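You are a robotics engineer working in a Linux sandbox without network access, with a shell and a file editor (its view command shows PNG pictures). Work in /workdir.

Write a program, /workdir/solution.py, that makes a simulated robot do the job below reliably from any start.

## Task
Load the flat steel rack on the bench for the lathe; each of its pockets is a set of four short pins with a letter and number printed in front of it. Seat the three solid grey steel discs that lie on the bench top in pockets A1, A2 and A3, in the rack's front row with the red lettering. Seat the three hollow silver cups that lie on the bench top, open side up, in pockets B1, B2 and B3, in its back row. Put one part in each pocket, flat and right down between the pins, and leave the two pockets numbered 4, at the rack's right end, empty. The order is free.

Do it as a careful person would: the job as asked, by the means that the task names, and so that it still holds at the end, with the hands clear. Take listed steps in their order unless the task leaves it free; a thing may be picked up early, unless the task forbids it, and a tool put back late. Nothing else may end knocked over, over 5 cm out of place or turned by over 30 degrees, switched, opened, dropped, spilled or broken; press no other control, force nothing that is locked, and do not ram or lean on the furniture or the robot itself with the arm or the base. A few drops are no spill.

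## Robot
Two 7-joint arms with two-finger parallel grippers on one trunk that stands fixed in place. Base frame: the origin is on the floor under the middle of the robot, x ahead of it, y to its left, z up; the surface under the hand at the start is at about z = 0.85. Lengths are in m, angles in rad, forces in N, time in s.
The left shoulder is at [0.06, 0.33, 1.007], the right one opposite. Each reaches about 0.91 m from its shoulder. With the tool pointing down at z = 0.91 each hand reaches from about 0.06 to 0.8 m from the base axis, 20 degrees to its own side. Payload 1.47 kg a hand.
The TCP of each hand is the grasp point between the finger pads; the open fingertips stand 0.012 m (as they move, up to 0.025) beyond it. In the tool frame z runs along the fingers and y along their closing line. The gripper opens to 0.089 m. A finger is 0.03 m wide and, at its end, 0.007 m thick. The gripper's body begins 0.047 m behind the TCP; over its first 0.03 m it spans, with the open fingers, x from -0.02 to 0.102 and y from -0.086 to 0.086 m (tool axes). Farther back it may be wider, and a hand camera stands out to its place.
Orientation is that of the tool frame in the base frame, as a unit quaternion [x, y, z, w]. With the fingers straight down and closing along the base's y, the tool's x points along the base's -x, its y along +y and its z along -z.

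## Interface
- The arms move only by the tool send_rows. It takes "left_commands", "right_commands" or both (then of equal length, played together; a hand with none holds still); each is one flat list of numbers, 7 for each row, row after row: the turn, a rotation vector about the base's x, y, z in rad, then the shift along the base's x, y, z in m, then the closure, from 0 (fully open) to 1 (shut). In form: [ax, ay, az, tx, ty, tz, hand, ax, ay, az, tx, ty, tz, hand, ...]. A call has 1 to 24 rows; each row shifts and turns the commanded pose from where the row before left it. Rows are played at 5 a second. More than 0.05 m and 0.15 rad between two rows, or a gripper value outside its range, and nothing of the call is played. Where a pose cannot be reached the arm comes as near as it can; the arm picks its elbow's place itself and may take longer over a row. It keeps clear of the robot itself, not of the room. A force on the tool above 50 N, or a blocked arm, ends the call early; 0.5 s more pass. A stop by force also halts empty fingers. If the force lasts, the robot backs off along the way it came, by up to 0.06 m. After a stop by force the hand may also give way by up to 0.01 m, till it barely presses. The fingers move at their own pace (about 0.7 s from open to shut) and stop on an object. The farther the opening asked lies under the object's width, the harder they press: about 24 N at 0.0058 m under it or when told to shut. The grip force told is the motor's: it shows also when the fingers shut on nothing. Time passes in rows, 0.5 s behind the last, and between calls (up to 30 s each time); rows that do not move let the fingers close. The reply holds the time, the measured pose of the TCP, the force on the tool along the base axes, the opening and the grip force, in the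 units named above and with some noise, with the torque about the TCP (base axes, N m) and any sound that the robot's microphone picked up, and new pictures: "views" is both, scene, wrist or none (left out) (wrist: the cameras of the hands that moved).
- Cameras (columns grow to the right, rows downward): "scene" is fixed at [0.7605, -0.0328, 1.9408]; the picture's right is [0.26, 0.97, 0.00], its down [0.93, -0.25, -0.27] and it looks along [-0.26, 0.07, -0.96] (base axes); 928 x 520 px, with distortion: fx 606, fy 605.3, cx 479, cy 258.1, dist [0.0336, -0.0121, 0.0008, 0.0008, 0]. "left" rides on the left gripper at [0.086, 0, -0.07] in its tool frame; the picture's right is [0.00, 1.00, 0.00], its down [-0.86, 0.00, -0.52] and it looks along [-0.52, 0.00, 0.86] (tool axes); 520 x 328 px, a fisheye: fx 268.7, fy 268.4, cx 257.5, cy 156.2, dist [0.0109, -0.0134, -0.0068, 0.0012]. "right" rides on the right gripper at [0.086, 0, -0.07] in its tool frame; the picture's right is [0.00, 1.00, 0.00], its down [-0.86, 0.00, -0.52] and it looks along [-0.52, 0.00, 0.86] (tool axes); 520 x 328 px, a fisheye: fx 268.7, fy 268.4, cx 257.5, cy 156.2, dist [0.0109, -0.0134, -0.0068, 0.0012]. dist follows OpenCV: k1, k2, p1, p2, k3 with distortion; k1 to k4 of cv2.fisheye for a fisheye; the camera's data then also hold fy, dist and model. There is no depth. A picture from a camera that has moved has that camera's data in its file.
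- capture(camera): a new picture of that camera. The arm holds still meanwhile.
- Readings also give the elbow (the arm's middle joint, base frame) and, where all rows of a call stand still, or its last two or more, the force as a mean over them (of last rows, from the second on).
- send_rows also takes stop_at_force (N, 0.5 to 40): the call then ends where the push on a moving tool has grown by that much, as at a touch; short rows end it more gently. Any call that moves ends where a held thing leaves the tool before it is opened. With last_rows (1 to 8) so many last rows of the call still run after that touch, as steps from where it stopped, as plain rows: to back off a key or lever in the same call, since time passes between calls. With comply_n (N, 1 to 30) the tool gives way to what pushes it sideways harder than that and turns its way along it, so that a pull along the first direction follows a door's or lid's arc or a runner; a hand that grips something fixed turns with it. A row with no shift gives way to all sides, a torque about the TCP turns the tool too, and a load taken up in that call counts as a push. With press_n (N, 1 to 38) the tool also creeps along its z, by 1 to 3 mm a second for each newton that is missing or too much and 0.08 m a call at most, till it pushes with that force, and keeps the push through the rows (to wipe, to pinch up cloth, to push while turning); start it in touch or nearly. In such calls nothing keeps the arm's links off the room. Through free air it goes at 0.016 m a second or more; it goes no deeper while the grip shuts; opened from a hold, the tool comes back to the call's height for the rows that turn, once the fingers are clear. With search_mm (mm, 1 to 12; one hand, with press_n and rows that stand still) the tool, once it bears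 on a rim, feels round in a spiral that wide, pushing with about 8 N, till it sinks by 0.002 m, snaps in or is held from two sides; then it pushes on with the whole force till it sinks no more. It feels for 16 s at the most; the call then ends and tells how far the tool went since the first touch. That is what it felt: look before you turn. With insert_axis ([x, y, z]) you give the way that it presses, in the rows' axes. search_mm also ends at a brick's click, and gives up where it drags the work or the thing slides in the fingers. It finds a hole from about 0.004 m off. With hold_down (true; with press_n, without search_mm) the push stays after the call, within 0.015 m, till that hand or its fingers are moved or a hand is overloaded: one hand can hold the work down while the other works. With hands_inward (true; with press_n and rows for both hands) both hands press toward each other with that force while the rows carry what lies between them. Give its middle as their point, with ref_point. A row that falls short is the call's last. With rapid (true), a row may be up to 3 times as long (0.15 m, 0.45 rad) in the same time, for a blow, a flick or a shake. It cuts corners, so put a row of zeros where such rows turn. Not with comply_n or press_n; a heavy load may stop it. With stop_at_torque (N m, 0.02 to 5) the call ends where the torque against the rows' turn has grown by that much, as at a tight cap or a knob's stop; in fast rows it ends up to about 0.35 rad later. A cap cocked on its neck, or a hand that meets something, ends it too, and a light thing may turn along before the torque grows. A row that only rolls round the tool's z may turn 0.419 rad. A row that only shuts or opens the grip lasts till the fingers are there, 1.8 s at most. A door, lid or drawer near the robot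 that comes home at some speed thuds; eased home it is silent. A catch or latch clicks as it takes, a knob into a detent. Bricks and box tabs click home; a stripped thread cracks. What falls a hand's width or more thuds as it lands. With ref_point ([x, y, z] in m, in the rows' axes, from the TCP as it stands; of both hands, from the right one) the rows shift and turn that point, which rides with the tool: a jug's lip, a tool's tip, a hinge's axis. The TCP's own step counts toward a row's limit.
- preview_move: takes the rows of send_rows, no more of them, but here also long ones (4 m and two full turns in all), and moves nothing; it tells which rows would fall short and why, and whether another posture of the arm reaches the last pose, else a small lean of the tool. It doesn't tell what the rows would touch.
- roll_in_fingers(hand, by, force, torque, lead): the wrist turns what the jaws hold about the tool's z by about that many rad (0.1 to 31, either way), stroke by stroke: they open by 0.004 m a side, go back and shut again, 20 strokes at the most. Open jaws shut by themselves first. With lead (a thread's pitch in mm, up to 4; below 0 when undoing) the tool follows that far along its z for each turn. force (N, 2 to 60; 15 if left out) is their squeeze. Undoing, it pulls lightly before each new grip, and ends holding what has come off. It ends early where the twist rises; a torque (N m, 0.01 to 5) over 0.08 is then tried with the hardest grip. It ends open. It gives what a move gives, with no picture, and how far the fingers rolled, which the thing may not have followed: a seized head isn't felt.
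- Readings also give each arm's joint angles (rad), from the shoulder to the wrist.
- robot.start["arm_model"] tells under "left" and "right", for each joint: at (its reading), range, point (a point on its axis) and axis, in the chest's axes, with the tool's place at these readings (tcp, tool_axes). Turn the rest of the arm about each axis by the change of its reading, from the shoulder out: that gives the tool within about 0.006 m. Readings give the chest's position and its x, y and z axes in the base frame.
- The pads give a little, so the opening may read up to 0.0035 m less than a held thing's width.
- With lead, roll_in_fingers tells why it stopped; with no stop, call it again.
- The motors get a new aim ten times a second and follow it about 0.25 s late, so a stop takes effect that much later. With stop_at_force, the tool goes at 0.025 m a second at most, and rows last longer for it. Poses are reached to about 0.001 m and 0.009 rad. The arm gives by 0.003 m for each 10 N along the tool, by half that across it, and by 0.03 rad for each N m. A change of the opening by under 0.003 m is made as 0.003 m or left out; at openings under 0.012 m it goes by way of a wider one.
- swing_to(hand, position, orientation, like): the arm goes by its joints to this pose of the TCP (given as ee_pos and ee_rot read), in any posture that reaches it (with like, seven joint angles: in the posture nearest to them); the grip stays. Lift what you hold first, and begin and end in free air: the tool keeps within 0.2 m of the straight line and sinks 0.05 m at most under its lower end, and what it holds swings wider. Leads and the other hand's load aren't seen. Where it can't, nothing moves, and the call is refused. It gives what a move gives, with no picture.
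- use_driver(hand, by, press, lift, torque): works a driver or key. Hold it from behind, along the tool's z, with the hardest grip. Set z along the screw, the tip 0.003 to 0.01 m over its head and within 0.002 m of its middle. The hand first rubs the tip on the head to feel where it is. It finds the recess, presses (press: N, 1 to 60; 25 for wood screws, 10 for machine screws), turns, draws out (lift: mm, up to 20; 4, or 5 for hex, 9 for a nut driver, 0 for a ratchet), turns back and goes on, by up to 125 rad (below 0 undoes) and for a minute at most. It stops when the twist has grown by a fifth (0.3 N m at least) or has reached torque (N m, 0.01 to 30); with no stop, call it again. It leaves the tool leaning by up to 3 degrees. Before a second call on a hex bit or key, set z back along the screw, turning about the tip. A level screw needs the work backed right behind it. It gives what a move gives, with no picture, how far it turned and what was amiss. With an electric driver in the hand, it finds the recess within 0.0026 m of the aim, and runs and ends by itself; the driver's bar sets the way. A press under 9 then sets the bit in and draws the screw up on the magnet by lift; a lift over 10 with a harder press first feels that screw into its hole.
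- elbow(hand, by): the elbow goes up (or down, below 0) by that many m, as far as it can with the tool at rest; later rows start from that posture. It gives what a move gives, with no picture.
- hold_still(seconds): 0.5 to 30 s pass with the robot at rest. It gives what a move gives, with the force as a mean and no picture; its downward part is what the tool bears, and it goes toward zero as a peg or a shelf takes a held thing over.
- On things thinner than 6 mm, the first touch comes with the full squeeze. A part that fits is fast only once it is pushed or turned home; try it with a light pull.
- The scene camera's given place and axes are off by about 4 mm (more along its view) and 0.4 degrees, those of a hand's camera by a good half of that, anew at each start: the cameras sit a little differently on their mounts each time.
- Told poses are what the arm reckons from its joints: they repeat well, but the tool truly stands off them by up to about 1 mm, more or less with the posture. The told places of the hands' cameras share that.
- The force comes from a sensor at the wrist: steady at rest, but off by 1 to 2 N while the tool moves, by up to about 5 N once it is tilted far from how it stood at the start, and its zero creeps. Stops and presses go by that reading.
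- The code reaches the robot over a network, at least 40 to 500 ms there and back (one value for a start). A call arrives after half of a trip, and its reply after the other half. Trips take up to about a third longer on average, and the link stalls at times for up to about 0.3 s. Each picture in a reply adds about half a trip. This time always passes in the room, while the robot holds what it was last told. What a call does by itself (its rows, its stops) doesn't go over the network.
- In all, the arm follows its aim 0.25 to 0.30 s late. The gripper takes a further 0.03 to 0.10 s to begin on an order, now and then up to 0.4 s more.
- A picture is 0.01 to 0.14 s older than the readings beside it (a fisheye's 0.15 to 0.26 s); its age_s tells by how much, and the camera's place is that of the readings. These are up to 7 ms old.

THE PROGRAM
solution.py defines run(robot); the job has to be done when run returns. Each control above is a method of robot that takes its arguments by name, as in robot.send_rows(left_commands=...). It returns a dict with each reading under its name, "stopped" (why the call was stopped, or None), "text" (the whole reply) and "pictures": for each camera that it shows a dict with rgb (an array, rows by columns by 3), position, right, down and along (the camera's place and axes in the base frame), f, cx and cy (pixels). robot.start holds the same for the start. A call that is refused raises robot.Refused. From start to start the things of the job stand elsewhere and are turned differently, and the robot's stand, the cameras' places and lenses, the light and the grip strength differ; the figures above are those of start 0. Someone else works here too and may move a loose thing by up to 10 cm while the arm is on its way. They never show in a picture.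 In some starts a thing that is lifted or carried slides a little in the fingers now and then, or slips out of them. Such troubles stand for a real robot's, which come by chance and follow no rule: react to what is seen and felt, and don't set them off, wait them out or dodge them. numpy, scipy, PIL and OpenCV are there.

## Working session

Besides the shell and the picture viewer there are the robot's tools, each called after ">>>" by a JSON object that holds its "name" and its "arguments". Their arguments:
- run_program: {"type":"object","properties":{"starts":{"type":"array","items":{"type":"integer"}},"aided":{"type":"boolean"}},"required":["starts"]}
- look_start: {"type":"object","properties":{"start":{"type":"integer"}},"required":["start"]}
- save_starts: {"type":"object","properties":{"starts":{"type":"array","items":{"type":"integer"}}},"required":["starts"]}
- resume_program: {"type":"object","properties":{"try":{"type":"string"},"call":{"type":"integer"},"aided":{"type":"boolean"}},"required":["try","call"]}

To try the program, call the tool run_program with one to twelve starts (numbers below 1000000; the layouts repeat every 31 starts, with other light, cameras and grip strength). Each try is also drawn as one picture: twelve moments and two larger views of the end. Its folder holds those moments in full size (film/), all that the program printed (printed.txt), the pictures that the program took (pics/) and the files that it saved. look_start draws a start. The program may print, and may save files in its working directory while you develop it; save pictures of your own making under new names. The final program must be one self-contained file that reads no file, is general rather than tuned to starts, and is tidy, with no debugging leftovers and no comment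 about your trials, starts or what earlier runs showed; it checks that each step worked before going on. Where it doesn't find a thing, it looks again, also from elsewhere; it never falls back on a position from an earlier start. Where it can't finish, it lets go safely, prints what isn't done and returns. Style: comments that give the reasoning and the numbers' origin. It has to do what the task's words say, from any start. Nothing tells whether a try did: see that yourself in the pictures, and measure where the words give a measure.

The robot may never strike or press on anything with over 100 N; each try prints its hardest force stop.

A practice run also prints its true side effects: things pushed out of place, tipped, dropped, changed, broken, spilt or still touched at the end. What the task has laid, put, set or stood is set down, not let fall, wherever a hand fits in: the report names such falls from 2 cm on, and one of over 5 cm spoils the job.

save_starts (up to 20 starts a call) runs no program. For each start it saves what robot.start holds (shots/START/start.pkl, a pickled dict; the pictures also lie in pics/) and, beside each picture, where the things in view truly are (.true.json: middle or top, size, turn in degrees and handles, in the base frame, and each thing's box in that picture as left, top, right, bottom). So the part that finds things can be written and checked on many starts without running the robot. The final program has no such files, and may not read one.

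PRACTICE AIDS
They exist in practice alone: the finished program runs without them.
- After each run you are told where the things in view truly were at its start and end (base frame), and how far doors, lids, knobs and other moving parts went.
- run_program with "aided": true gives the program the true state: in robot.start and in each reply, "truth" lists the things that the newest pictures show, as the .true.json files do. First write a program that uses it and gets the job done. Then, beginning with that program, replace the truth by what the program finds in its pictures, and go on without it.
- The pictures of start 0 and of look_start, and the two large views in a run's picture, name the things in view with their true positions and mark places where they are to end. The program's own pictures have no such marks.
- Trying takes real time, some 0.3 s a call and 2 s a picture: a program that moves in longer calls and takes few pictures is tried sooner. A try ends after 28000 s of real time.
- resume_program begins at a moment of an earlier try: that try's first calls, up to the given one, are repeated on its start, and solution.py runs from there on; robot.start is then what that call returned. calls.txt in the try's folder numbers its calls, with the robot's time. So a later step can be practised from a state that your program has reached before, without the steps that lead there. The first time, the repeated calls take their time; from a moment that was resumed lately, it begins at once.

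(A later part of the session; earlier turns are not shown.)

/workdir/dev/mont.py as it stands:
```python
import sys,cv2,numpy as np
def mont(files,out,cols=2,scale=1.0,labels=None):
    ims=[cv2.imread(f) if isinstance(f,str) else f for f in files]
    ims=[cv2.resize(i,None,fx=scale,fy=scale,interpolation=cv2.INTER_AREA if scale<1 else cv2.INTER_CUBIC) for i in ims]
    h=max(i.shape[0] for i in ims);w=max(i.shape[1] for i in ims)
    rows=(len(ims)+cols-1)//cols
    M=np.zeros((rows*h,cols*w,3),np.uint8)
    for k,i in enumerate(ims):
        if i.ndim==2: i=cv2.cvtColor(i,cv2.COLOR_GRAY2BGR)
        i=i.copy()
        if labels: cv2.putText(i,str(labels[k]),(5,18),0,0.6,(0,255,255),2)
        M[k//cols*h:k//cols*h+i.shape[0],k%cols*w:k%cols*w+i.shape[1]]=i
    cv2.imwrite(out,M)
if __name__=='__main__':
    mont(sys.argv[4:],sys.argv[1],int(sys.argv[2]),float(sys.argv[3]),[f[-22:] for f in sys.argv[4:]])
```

View /workdir/dev/med.png

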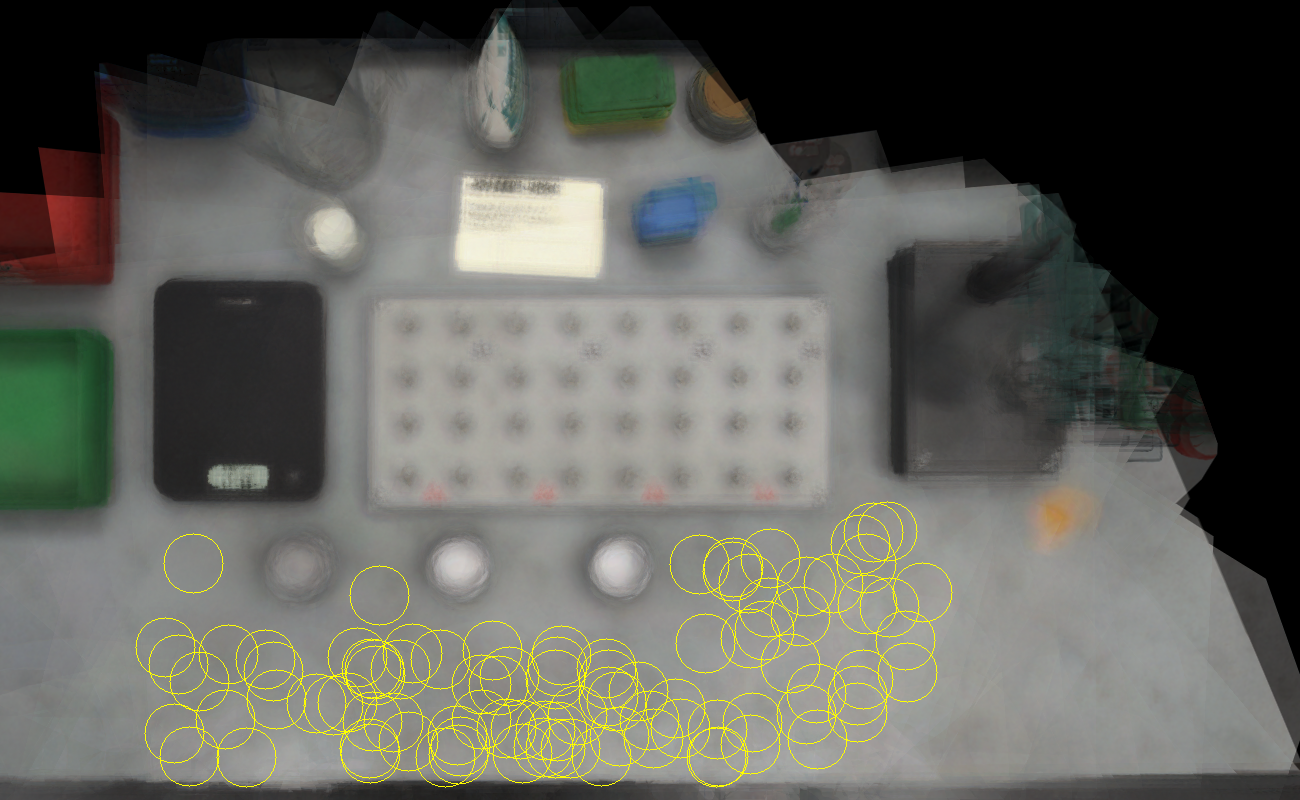

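View /workdir/dev/r.png

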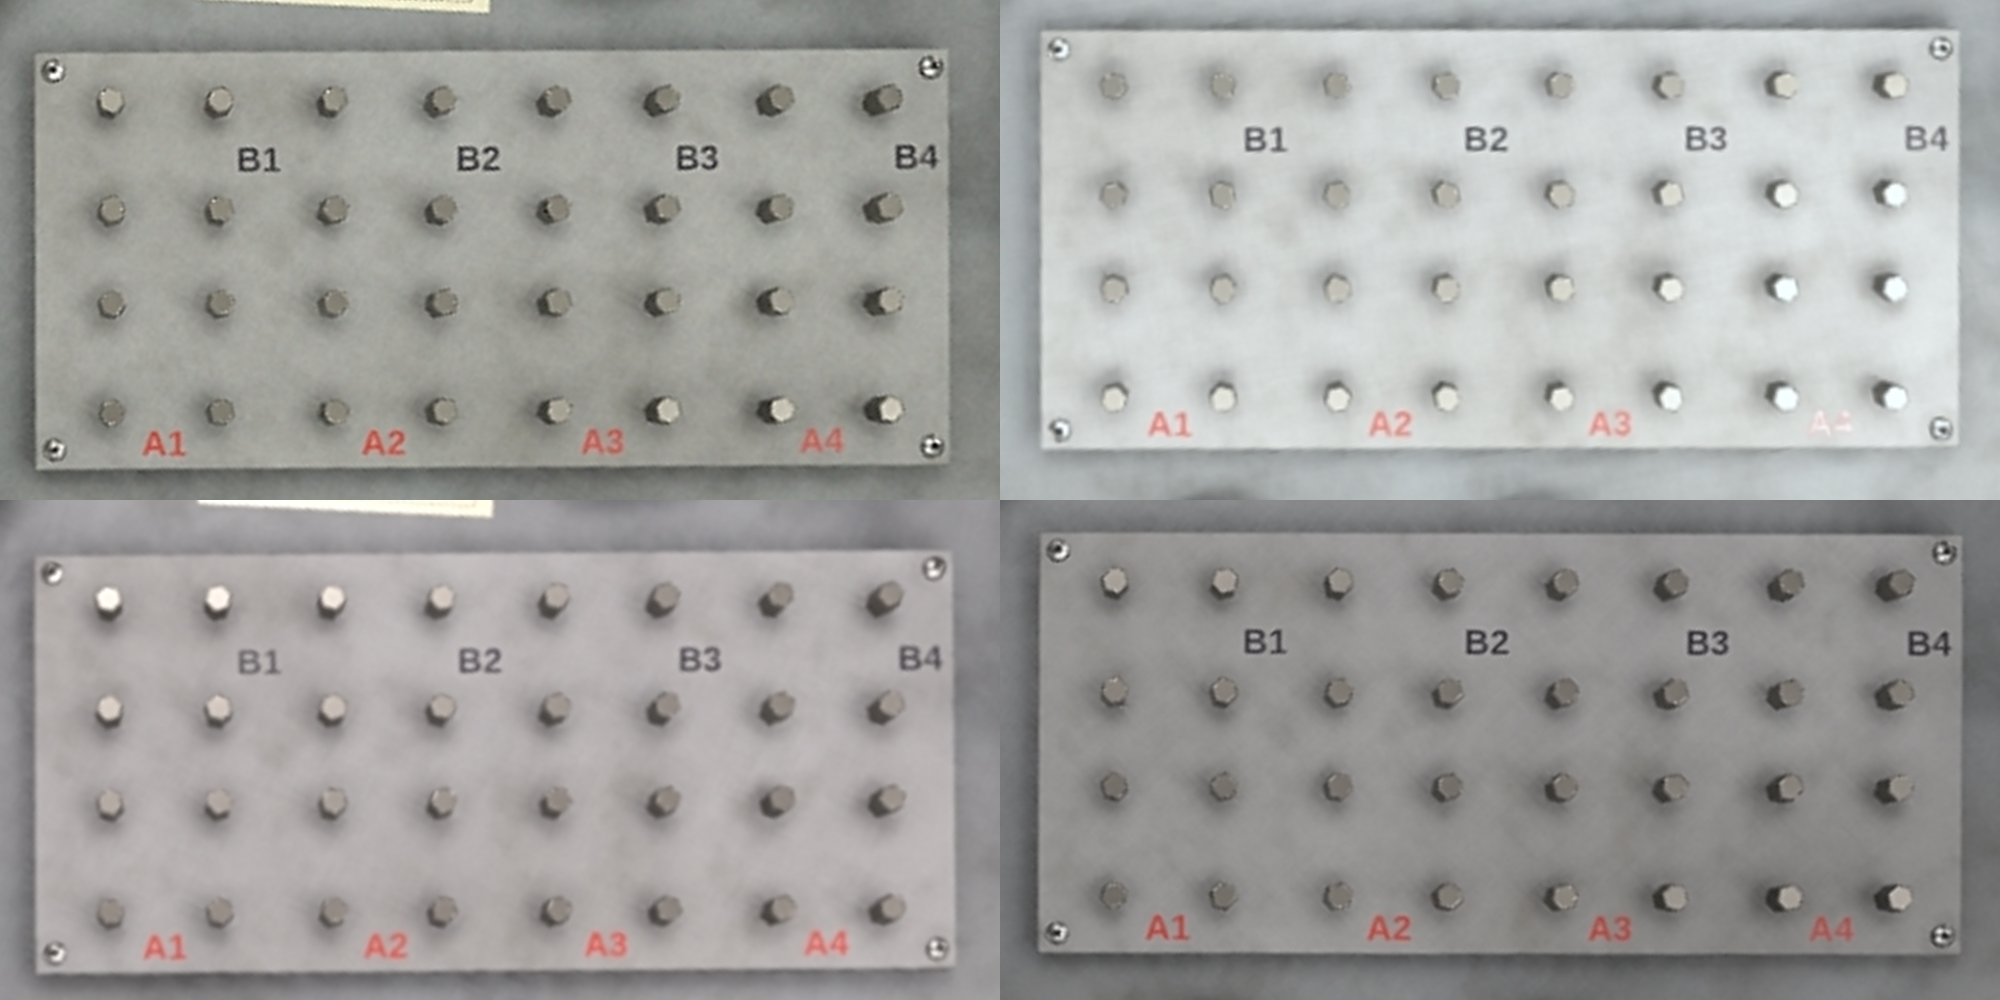

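```bash
cd /workdir; cat > solution.py <<'E'
import numpy as np, pickle
from scipy.spatial.transform import Rotation as Rot
EZ=np.array([0,0,1.])
def tool(head,lean):
    h=np.array([np.cos(head),np.sin(head),0]);z=-np.cos(lean)*EZ+np.sin(lean)*h;x=np.cos(lean)*h+np.sin(lean)*EZ
    return np.column_stack([x,np.cross(z,x),z])
class B:
    def __init__(s,robot):
        s.r=robot;s.last=robot.start;s.grip={'left':0,'right':0};s.log=[]
    def pose(s,h): return np.array(s.last[h+'_ee_pos']),Rot.from_quat(s.last[h+'_ee_rot']).as_matrix()
    def move(s,h,p,R=None,grip=None,step=0.04,**kw):
        p0,R0=s.pose(h)
        if R is None:R=R0
        w=Rot.from_matrix(R@R0.T).as_rotvec();d=np.array(p)-p0
        n=int(max(1,np.ceil(np.linalg.norm(d)/step),np.ceil(np.linalg.norm(w)/0.14)))
        if grip is not None:s.grip[h]=grip
        row=[*(w/n),*(d/n),s.grip[h]]
        while n>0:
            k=min(n,24);n-=k
            s.last=s.r.send_rows(**{h+'_commands':[float(x) for x in row]*k},**kw)
        p1,R1=s.pose(h)
        print(h,'t',s.last['clock'],'to',np.round(p,4),'err',np.round(p1-p,4),np.round(Rot.from_matrix(R1@R.T).as_rotvec(),4),s.last['stopped'],s.last[h+'_joint angles'],s.last[h+'_force'],s.last[h+'_grip_width'])
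    def cap(s,c):
        r=s.r.capture(camera=c);s.log.append(r);return r
def run(robot):
    b=B(robot)
    T={t['name']:t for t in robot.start['truth']}
    a1=np.array(T['rack pocket a1']['top']);b3=np.array(T['rack pocket b3']['top']);b2=np.array(T['rack pocket b2']['top']);a2=np.array(T['rack pocket a2']['top'])
    b.move('left',[0.3,0.55,1.15]);print(b.last['text'])
    b.move('right',[0.3,-0.5,1.15],tool(np.pi/2,0))
    b.move('right',[0.3,-0.5,1.15],tool(0,0))
    r=b.cap('scene');print(r['text'],list(r.keys()))
    for p,hd,ln in [([a2[0],a2[1],1.05],0,0.35),([a2[0],a2[1],0.98],0,0.35),([b2[0],b2[1],0.98],0,0.35),([b2[0],b2[1],0.93],0,0.35),([b2[0],b2[1],0.905],0,0.35),([a2[0],a2[1],0.905],0,0.35),([a2[0],a2[1],0.905],0,0.0),([a2[0],a2[1],0.98],0,0.0),([a2[0],a2[1],0.98],1.2,0.0)]:
        b.move('right',p,tool(hd,ln));b.cap('right')
    b.cap('scene')
    for t in robot.start['truth']:
        if t['name'] in('steel billet','turned bearing cup') and t['centre'][1]<0.06:
            for z in (0.98,0.92):
                b.move('right',[*t['centre'][:2],z],tool(0,0.35));b.cap('right')
            b.move('right',[*t['centre'][:2],0.98],tool(0,0.35))
    pickle.dump(b.log,open('log.pkl','wb'))
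E
```

```text
(no output)
```

>>> {"name": "run_program", "arguments": {"starts": [5], "aided": true}}

```text
start 5: the program ran to its end; ended at 46 s after 43 calls; force stops 0; side effects: none; picture: runs/003_start5/film.png
truly, at the start (base frame, m): turned bearing cup middle [0.55, 0.2, 0.863], turned -90.0 degrees; rack pocket b1 top [0.765, 0.065, 0.862], turned -90.0 degrees; turned bearing cup middle [0.55, 0.04, 0.863], turned -90.0 degrees; rack pocket b2 top [0.765, -0.045, 0.862], turned -90.0 degrees; turned bearing cup middle [0.55, -0.12, 0.863], turned -90.0 degrees; rack pocket b3 top [0.765, -0.155, 0.862], turned -90.0 degrees; steel billet middle [0.384, -0.058, 0.864], turned 25.0 degrees; rack pocket a1 top [0.665, 0.065, 0.862], turned -90.0 degrees; steel billet middle [0.362, 0.129, 0.864], turned 66.0 degrees; rack pocket a2 top [0.665, -0.045, 0.862], turned -90.0 degrees; steel billet middle [0.407, -0.176, 0.864], turned -116.0 degrees; rack pocket a3 top [0.665, -0.155, 0.862], turned -90.0 degrees; parts scale tare button middle [0.639, 0.205, 0.869], slid to -0.0 (shut 0.0, open 0.002)
truly, at the end (base frame, m): turned bearing cup middle [0.55, 0.2, 0.863], turned -90.0 degrees; rack pocket b1 top [0.765, 0.065, 0.862], turned -90.0 degrees; turned bearing cup middle [0.55, 0.04, 0.863], turned -90.0 degrees; rack pocket b2 top [0.765, -0.045, 0.862], turned -90.0 degrees; turned bearing cup middle [0.55, -0.12, 0.863], turned -90.0 degrees; rack pocket b3 top [0.765, -0.155, 0.862], turned -90.0 degrees; steel billet middle [0.384, -0.058, 0.864], turned 25.0 degrees; rack pocket a1 top [0.665, 0.065, 0.862], turned -90.0 degrees; steel billet middle [0.362, 0.129, 0.864], turned 66.0 degrees; rack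 pocket a2 top [0.665, -0.045, 0.862], turned -90.0 degrees; steel billet middle [0.407, -0.176, 0.864], turned -116.0 degrees; rack pocket a3 top [0.665, -0.155, 0.862], turned -90.0 degrees; right bench drawer middle [0.532, -0.496, 0.713], slid to 0.0 (shut 0.0, open 0.38); gauge plunger middle [0.725, -0.47, 1.06], slid to -0.0 (shut 0.0, open 0.08)
truly, parts that move: parts scale tare button slides from 0 (shut) to 2 (open) mm: -0 at the start, -0 to -0 on the way, -0 at the end; gauge plunger slides from 0 (shut) to 80 (open) mm: -0 at the start, -0 to -0 on the way, -0 at the end; spray bottle trigger turns from 0 (shut) to 20 (open) degrees: -0 at the start, -0 to -0 on the way, -0 at the end; left bench drawer slides from 0 (shut) to 380 (open) mm: 0 at the start, 0 to 0 on the way, 0 at the end; right bench drawer slides from 0 (shut) to 380 (open) mm: 0 at the start, 0 to 0 on the way, 0 at the end
None [0.34, 0.778, 0.173, 1.1, -0.124, 1.269, 0.499] [0.1, 0.1, 0.1] 0.0888
right t 23.8 to [ 0.665 -0.045  0.98 ] err [ 0.0001 -0.0003 -0.0004] [ 0.     0.004 -0.002] None [0.361, 0.803, 0.168, 0.845, -0.119, 1.506, 0.487] [-0.6, -0.5, 0.5] 0.0888
right t 26.6 to [ 0.665 -0.045  0.98 ] err [-0.0003  0.0005 -0.0009] [-0.0044 -0.0006  0.0026] None [0.283, 0.81, 0.342, 0.857, -0.25, 1.506, -0.663] [0.6, -0.3, 0.1] 0.0888
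right t 29.8 to [0.55 0.04 0.98] err [0.0002 0.0003 0.0004] [ 0.002  -0.004   0.0003] None [0.552, 0.291, 0.185, 1.728, -0.368, 0.887, 0.922] [-0.1, -0.4, 0.0] 0.0888
right t 31.1 to [0.55 0.04 0.92] err [ 0.0001 -0.0005  0.0001] [-0.002  -0.0017 -0.0003] None [0.56, 0.353, 0.164, 1.815, -0.424, 0.749, 0.986] [0.2, -0.7, -0.2] 0.0888
right t 32.5 to [0.55 0.04 0.98] err [-0.0001 -0.0004 -0.0014] [-0.002   0.0003 -0.0003] None [0.552, 0.293, 0.185, 1.728, -0.367, 0.892, 0.92] [-0.2, -1.3, -1.0] 0.0888
right t 34.0 to [ 0.55 -0.12  0.98] err [0.0001 0.0011 0.001 ] [-0.0007  0.0003  0.0039] None [0.354, -0.003, 0.096, 2.114, -0.225, 0.728, 0.593] [-0.3, -0.8, 0.0] 0.0888
right t 35.4 to [ 0.55 -0.12  0.92] err [ 0.0004 -0.0005 -0.0002] [-0.0023  0.0003  0.0016] None [0.349, 0.077, 0.089, 2.201, -0.291, 0.564, 0.66] [-0.4, -0.5, -0.1] 0.0888
right t 36.7 to [ 0.55 -0.12  0.98] err [-0.0005 -0.0001  0.0001] [ 0.0093  0.0003 -0.0065] None [0.347, -0.009, 0.099, 2.121, -0.218, 0.721, 0.599] [0.0, -0.8, -0.1] 0.0888
right t 38.6 to [ 0.384 -0.058  0.98 ] err [ 0.0001 -0.0003 -0.0002] [-0.0036  0.0003 -0.0027] None [0.485, -0.349, 0.295, 2.431, -0.202, 0.806, 0.901] [-0.2, -0.7, 0.0] 0.0888
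right t 39.9 to [ 0.384 -0.058  0.92 ] err [0.0003 0.0006 0.0008] [-0.001  -0.0017  0.0059] None [0.45, -0.258, 0.33, 2.529, -0.278, 0.623, 0.981] [0.1, -0.4, -0.3] 0.0888
right t 41.3 to [ 0.384 -0.058  0.98 ] err [ 0.0003 -0.0001  0.    ] [-0.0016  0.0003 -0.0023] None [0.478, -0.351, 0.302, 2.431, -0.195, 0.805, 0.897] [-0.1, -0.2, 0.0] 0.0888
right t 42.8 to [ 0.407 -0.176  0.98 ] err [-0.0005 -0.0003 -0.0009] [0.002  0.0003 0.0003] None [0.443, -0.545, 0.042, 2.613, -0.195, 0.771, 0.604] [-0.2, -0.6, 0.0] 0.0888
right t 44.2 to [ 0.407 -0.176  0.92 ] err [ 0.0004 -0.0001  0.0001] [-0.002   0.0023 -0.0003] None [0.407, -0.443, 0.066, 2.717, -0.241, 0.569, 0.656] [0.0, -0.8, -0.4] 0.0888
right t 45.6 to [ 0.407 -0.176  0.98 ] err [ 0.0001 -0.0001  0.0001] [ 0.     -0.0017  0.    ] None [0.433, -0.545, 0.052, 2.609, -0.19, 0.773, 0.599] [0.1, -0.4, -0.5] 0.0888
```

```bash
cd /workdir/runs/003_start5; ls . pics; head -c 5000 printed.txt; python3 ../../dev/mont.py ../../dev/m.png 3 1.25 $(ls pics/*right.png | sed -n 1,10p); python3 ../../dev/mont.py ../../dev/m2.png 3 1.25 $(ls pics/*right.png | sed -n 11,20p)
```

```text
.:
calls.txt
film
film.png
log.pkl
pics
printed.txt
solution.py

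pics:
000_left.json
000_left.png
000_right.json
000_right.png
000_scene.json
000_scene.png
005_scene.json
005_scene.png
007_right.json
007_right.png
010_right.json
010_right.png
012_right.json
012_right.png
014_right.json
014_right.png
016_right.json
016_right.png
019_right.json
019_right.png
021_right.json
021_right.png
023_right.json
023_right.png
026_right.json
026_right.png
027_scene.json
027_scene.png
029_right.json
029_right.png
031_right.json
031_right.png
035_right.json
035_right.png
037_right.json
037_right.png
041_right.json
041_right.png
043_right.json
043_right.png
046_right.json
046_right.png
049_right.json
049_right.png
left t 2.9 to [0.3  0.55 1.15] err [ 0.0001  0.     -0.0006] [-0.004 -0.002  0.   ] None [1.108, -1.201, -0.688, 1.852, -0.819, 2.201, -2.887] [0.2, 0.2, 0.3] 0.0888
clock: 2.9
left_ee_pos: [0.3001, 0.55, 1.1494]
left_ee_rot: [0.0, 1.0, -0.002, 0.001]
left_force: [0.2, 0.2, 0.3]
left_torque: [-0.01, 0.01, 0.01]
left_grip_width: 0.0888
left_gripper_force: 0.0
left_joint angles: [1.108, -1.201, -0.688, 1.852, -0.819, 2.201, -2.887]
left_elbow: [-0.0251, 0.576, 1.1509]
right_ee_pos: [0.3512, -0.1737, 1.1206]
right_ee_rot: [0.002, 1.0, 0.0, 0.0]
right_force: [0.0, -0.5, -0.2]
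right_torque: [0.06, 0.0, -0.01]
right_grip_width: 0.0888
right_gripper_force: 0.0
right_joint angles: [1.192, -0.565, -0.48, 2.044, -0.25, 1.609, -2.37]
right_elbow: [0.039, -0.4479, 1.279]
left joints allow a turn about the tool's z of: [0.524, -6.283]
chest position: [0.0001, 0.0002, 1.007]
chest axes: [[1.0, 0.0, -0.0001], [0.0, 1.0, 0.0001], [0.0001, -0.0001, 1.0]]
right t 6.0 to [ 0.3  -0.5   1.15] err [-0.0004 -0.0004 -0.0005] [-0.     -0.0028  0.0028] None [0.501, -0.817, -0.6, 2.002, -0.44, 1.831, -1.632] [0.0, -0.4, -0.3] 0.0888
right t 9.2 to [ 0.3  -0.5   1.15] err [ 0.     -0.0001 -0.0008] [ 0.002  0.    -0.002] None [0.03, -0.644, -0.393, 2.023, -0.232, 1.721, -0.325] [0.1, -0.4, 0.2] 0.0888
taken ['stopped', 'text', 'taken', 'truth', 'pictures']
right t 13.5 to [ 0.665 -0.045  1.05 ] err [-0.0009  0.0001  0.001 ] [ 0.    -0.004  0.   ] None [0.382, 0.429, 0.147, 1.344, -0.262, 1.075, 0.595] [0.3, -0.6, 0.2] 0.0888
right t 15.0 to [ 0.665 -0.045  0.98 ] err [ 0.0003 -0.0004 -0.0001] [-0.002  -0.004  -0.0003] None [0.379, 0.452, 0.133, 1.51, -0.288, 0.888, 0.637] [0.1, -0.4, -0.3] 0.0888
right t 16.6 to [ 0.765 -0.045  0.98 ] err [-0.0003  0.0001  0.0005] [0.0056 0.0105 0.003 ] None [0.372, 0.911, 0.119, 0.754, -0.248, 1.173, 0.489] [-0.1, -0.7, 0.2] 0.0888
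right t 17.9 to [ 0.765 -0.045  0.93 ] err [ 0.0001 -0.0007 -0.0002] [-0.0043 -0.0059  0.0013] None [0.368, 0.881, 0.103, 0.958, -0.271, 0.995, 0.531] [0.0, -1.0, 0.1] 0.0888
right t 19.2 to [ 0.765 -0.045  0.905] err [ 0.0001  0.0001 -0.001 ] [-0.0003  0.0062  0.002 ] None [0.363, 0.906, 0.105, 0.981, -0.267, 0.955, 0.536] [0.3, -0.6, -0.9] 0.0888
right t 20.8 to [ 0.665 -0.045  0.905] err [-0.0002 -0.0007  0.    ] [ 0.001  -0.0059 -0.0059] None [0.405, 0.518, 0.087, 1.625, -0.318, 0.703, 0.693] [-0.1, -0.8, -0.5] 0.0888
right t 22.4 to [ 0.665 -0.045  0.905] err [0.     0.0009 0.001 ] [ 0.004 -0.002  0.   ] None [0.34, 0.778, 0.173, 1.1, -0.124, 1.269, 0.499] [0.1, 0.1, 0.1] 0.0888
right t 23.8 to [ 0.665 -0.045  0.98 ] err [ 0.0001 -0.0003 -0.0004] [ 0.     0.004 -0.002] None [0.361, 0.803, 0.168, 0.845, -0.119, 1.506, 0.487] [-0.6, -0.5, 0.5] 0.0888
right t 26.6 to [ 0.665 -0.045  0.98 ] err [-0.0003  0.0005 -0.0009] [-0.0044 -0.0006  0.0026] None [0.283, 0.81, 0.342, 0.857, -0.25, 1.506, -0.663] [0.6, -0.3, 0.1] 0.0888
right t 29.8 to [0.55 0.04 0.98] err [0.0002 0.0003 0.0004] [ 0.002  -0.004   0.0003] None [0.552, 0.291, 0.185, 1.728, -0.368, 0.887, 0.922] [-0.1, -0.4, 0.0] 0.0888
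right t 31.1 to [0.55 0.04 0.92] err [ 0.0001 -0.0005  0.0001] [-0.002  -0.0017 -0.0003] None [0.56, 0.353, 0.164, 1.815, -0.424, 0.749, 0.986] [0.2, -0.7, -0.2] 0.0888
right t 32.5 to [0.55 0.04 0.98] err [-0.0001 -0.0004 -0.0014] [-0.002   0.0003 -0.0003] None [0.552, 0.293, 0.185, 1.728, -0.367, 0.892, 0.92] [-0.2, -1.3, -1.0] 0.0888
right t 34.0 to [ 0.55 -0.12  0.98] err [0.0001 0.0011 0.001 ] [-0.0007  0.0003  0.0039] None [0.354, -0.003, 0.096, 2.114, -0.225, 0.728, 0.593] [-0.3, -0.8, 0.0] 0.0888
right t 35.4 to [ 0.55 -0.12  0.92] err [ 0.0004 -0.0005 -0.0002] [-0.0023  0.0003  0.0016] None [0.349, 0.077, 0.089, 2.201, -0.291, 0.564, 0.66] [-0.4, -0.5, -0.1] 0.0888
right t 36.7 to [ 0.55 -0.12  0.98] err [-0.0005 -0.0001  0.0001] [ 0.0093  0.0003 -0.0065] None [0.347, -0.009, 0.099, 2.121, -0.218, 0.721, 0.599] [0.0, -0.8, -0.1] 0.0888
right t 38.6 to [ 0.384 -0.058  0.98 ] err [ 0.0001 -0.0003 -0.0002] [-0.0036  0.0003 -0.0027] None [0.485, -0.349, 0.295, 2.431, -0.202, 0.806, 0.901] [-0.2, -0.7, 0.0] 0.0888
right t 39.9 to [ 0.384 -0.058  0.92 ] err [0.0003 0.0006 0.0008] [-0.001  -0.0017  0.0059] None [0.45, -0.258, 0.33, 2.529, -0.278, 0.623, 0.981] [0.1, -0.4, -0.3] 0.0888
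right t 41.3 to [ 0.384 -0.058  0.98 ] err [ 0.0003 -0.0001  0.    ] [-0.0016  0.0003 -0.0023] None [0.478, -0.351, 0.302, 2.431, -0.195, 0.805, 0.897] [-0.1, -0.2, 0.0] 0.0888
right t 42.8 to [ 0.407 -0.176  0.98 ] err [-0.0005 -0.0003 -0.0009] [0.002  0.0003 0.0003] None [0.443, -0.545, 0.042, 2.613, -0.195, 0.771, 0.604] [-0.2, -0.6, 0.0] 0.0888
right t 44.2 to [ 0.407 -0.176  0.92 ] err [ 0.0004 -0.0001  0.0001] [-0.002   0.0023 -0.0003] None [0.407, -0.443, 0.066, 2.717, -0.241, 0.569, 0.656] [0.0, -0.8, -0.4] 0.0888
right t 45.6 to [ 0.407 -0.176  0.98 ] err [ 0.0001 -0.0001  0.0001] [ 0.     -0.0017  0.    ] None [0.433, -0.545, 0.052, 2.609, -0.19, 0.773, 0.599] [0.1, -0.4, -0.5] 0.0888
```

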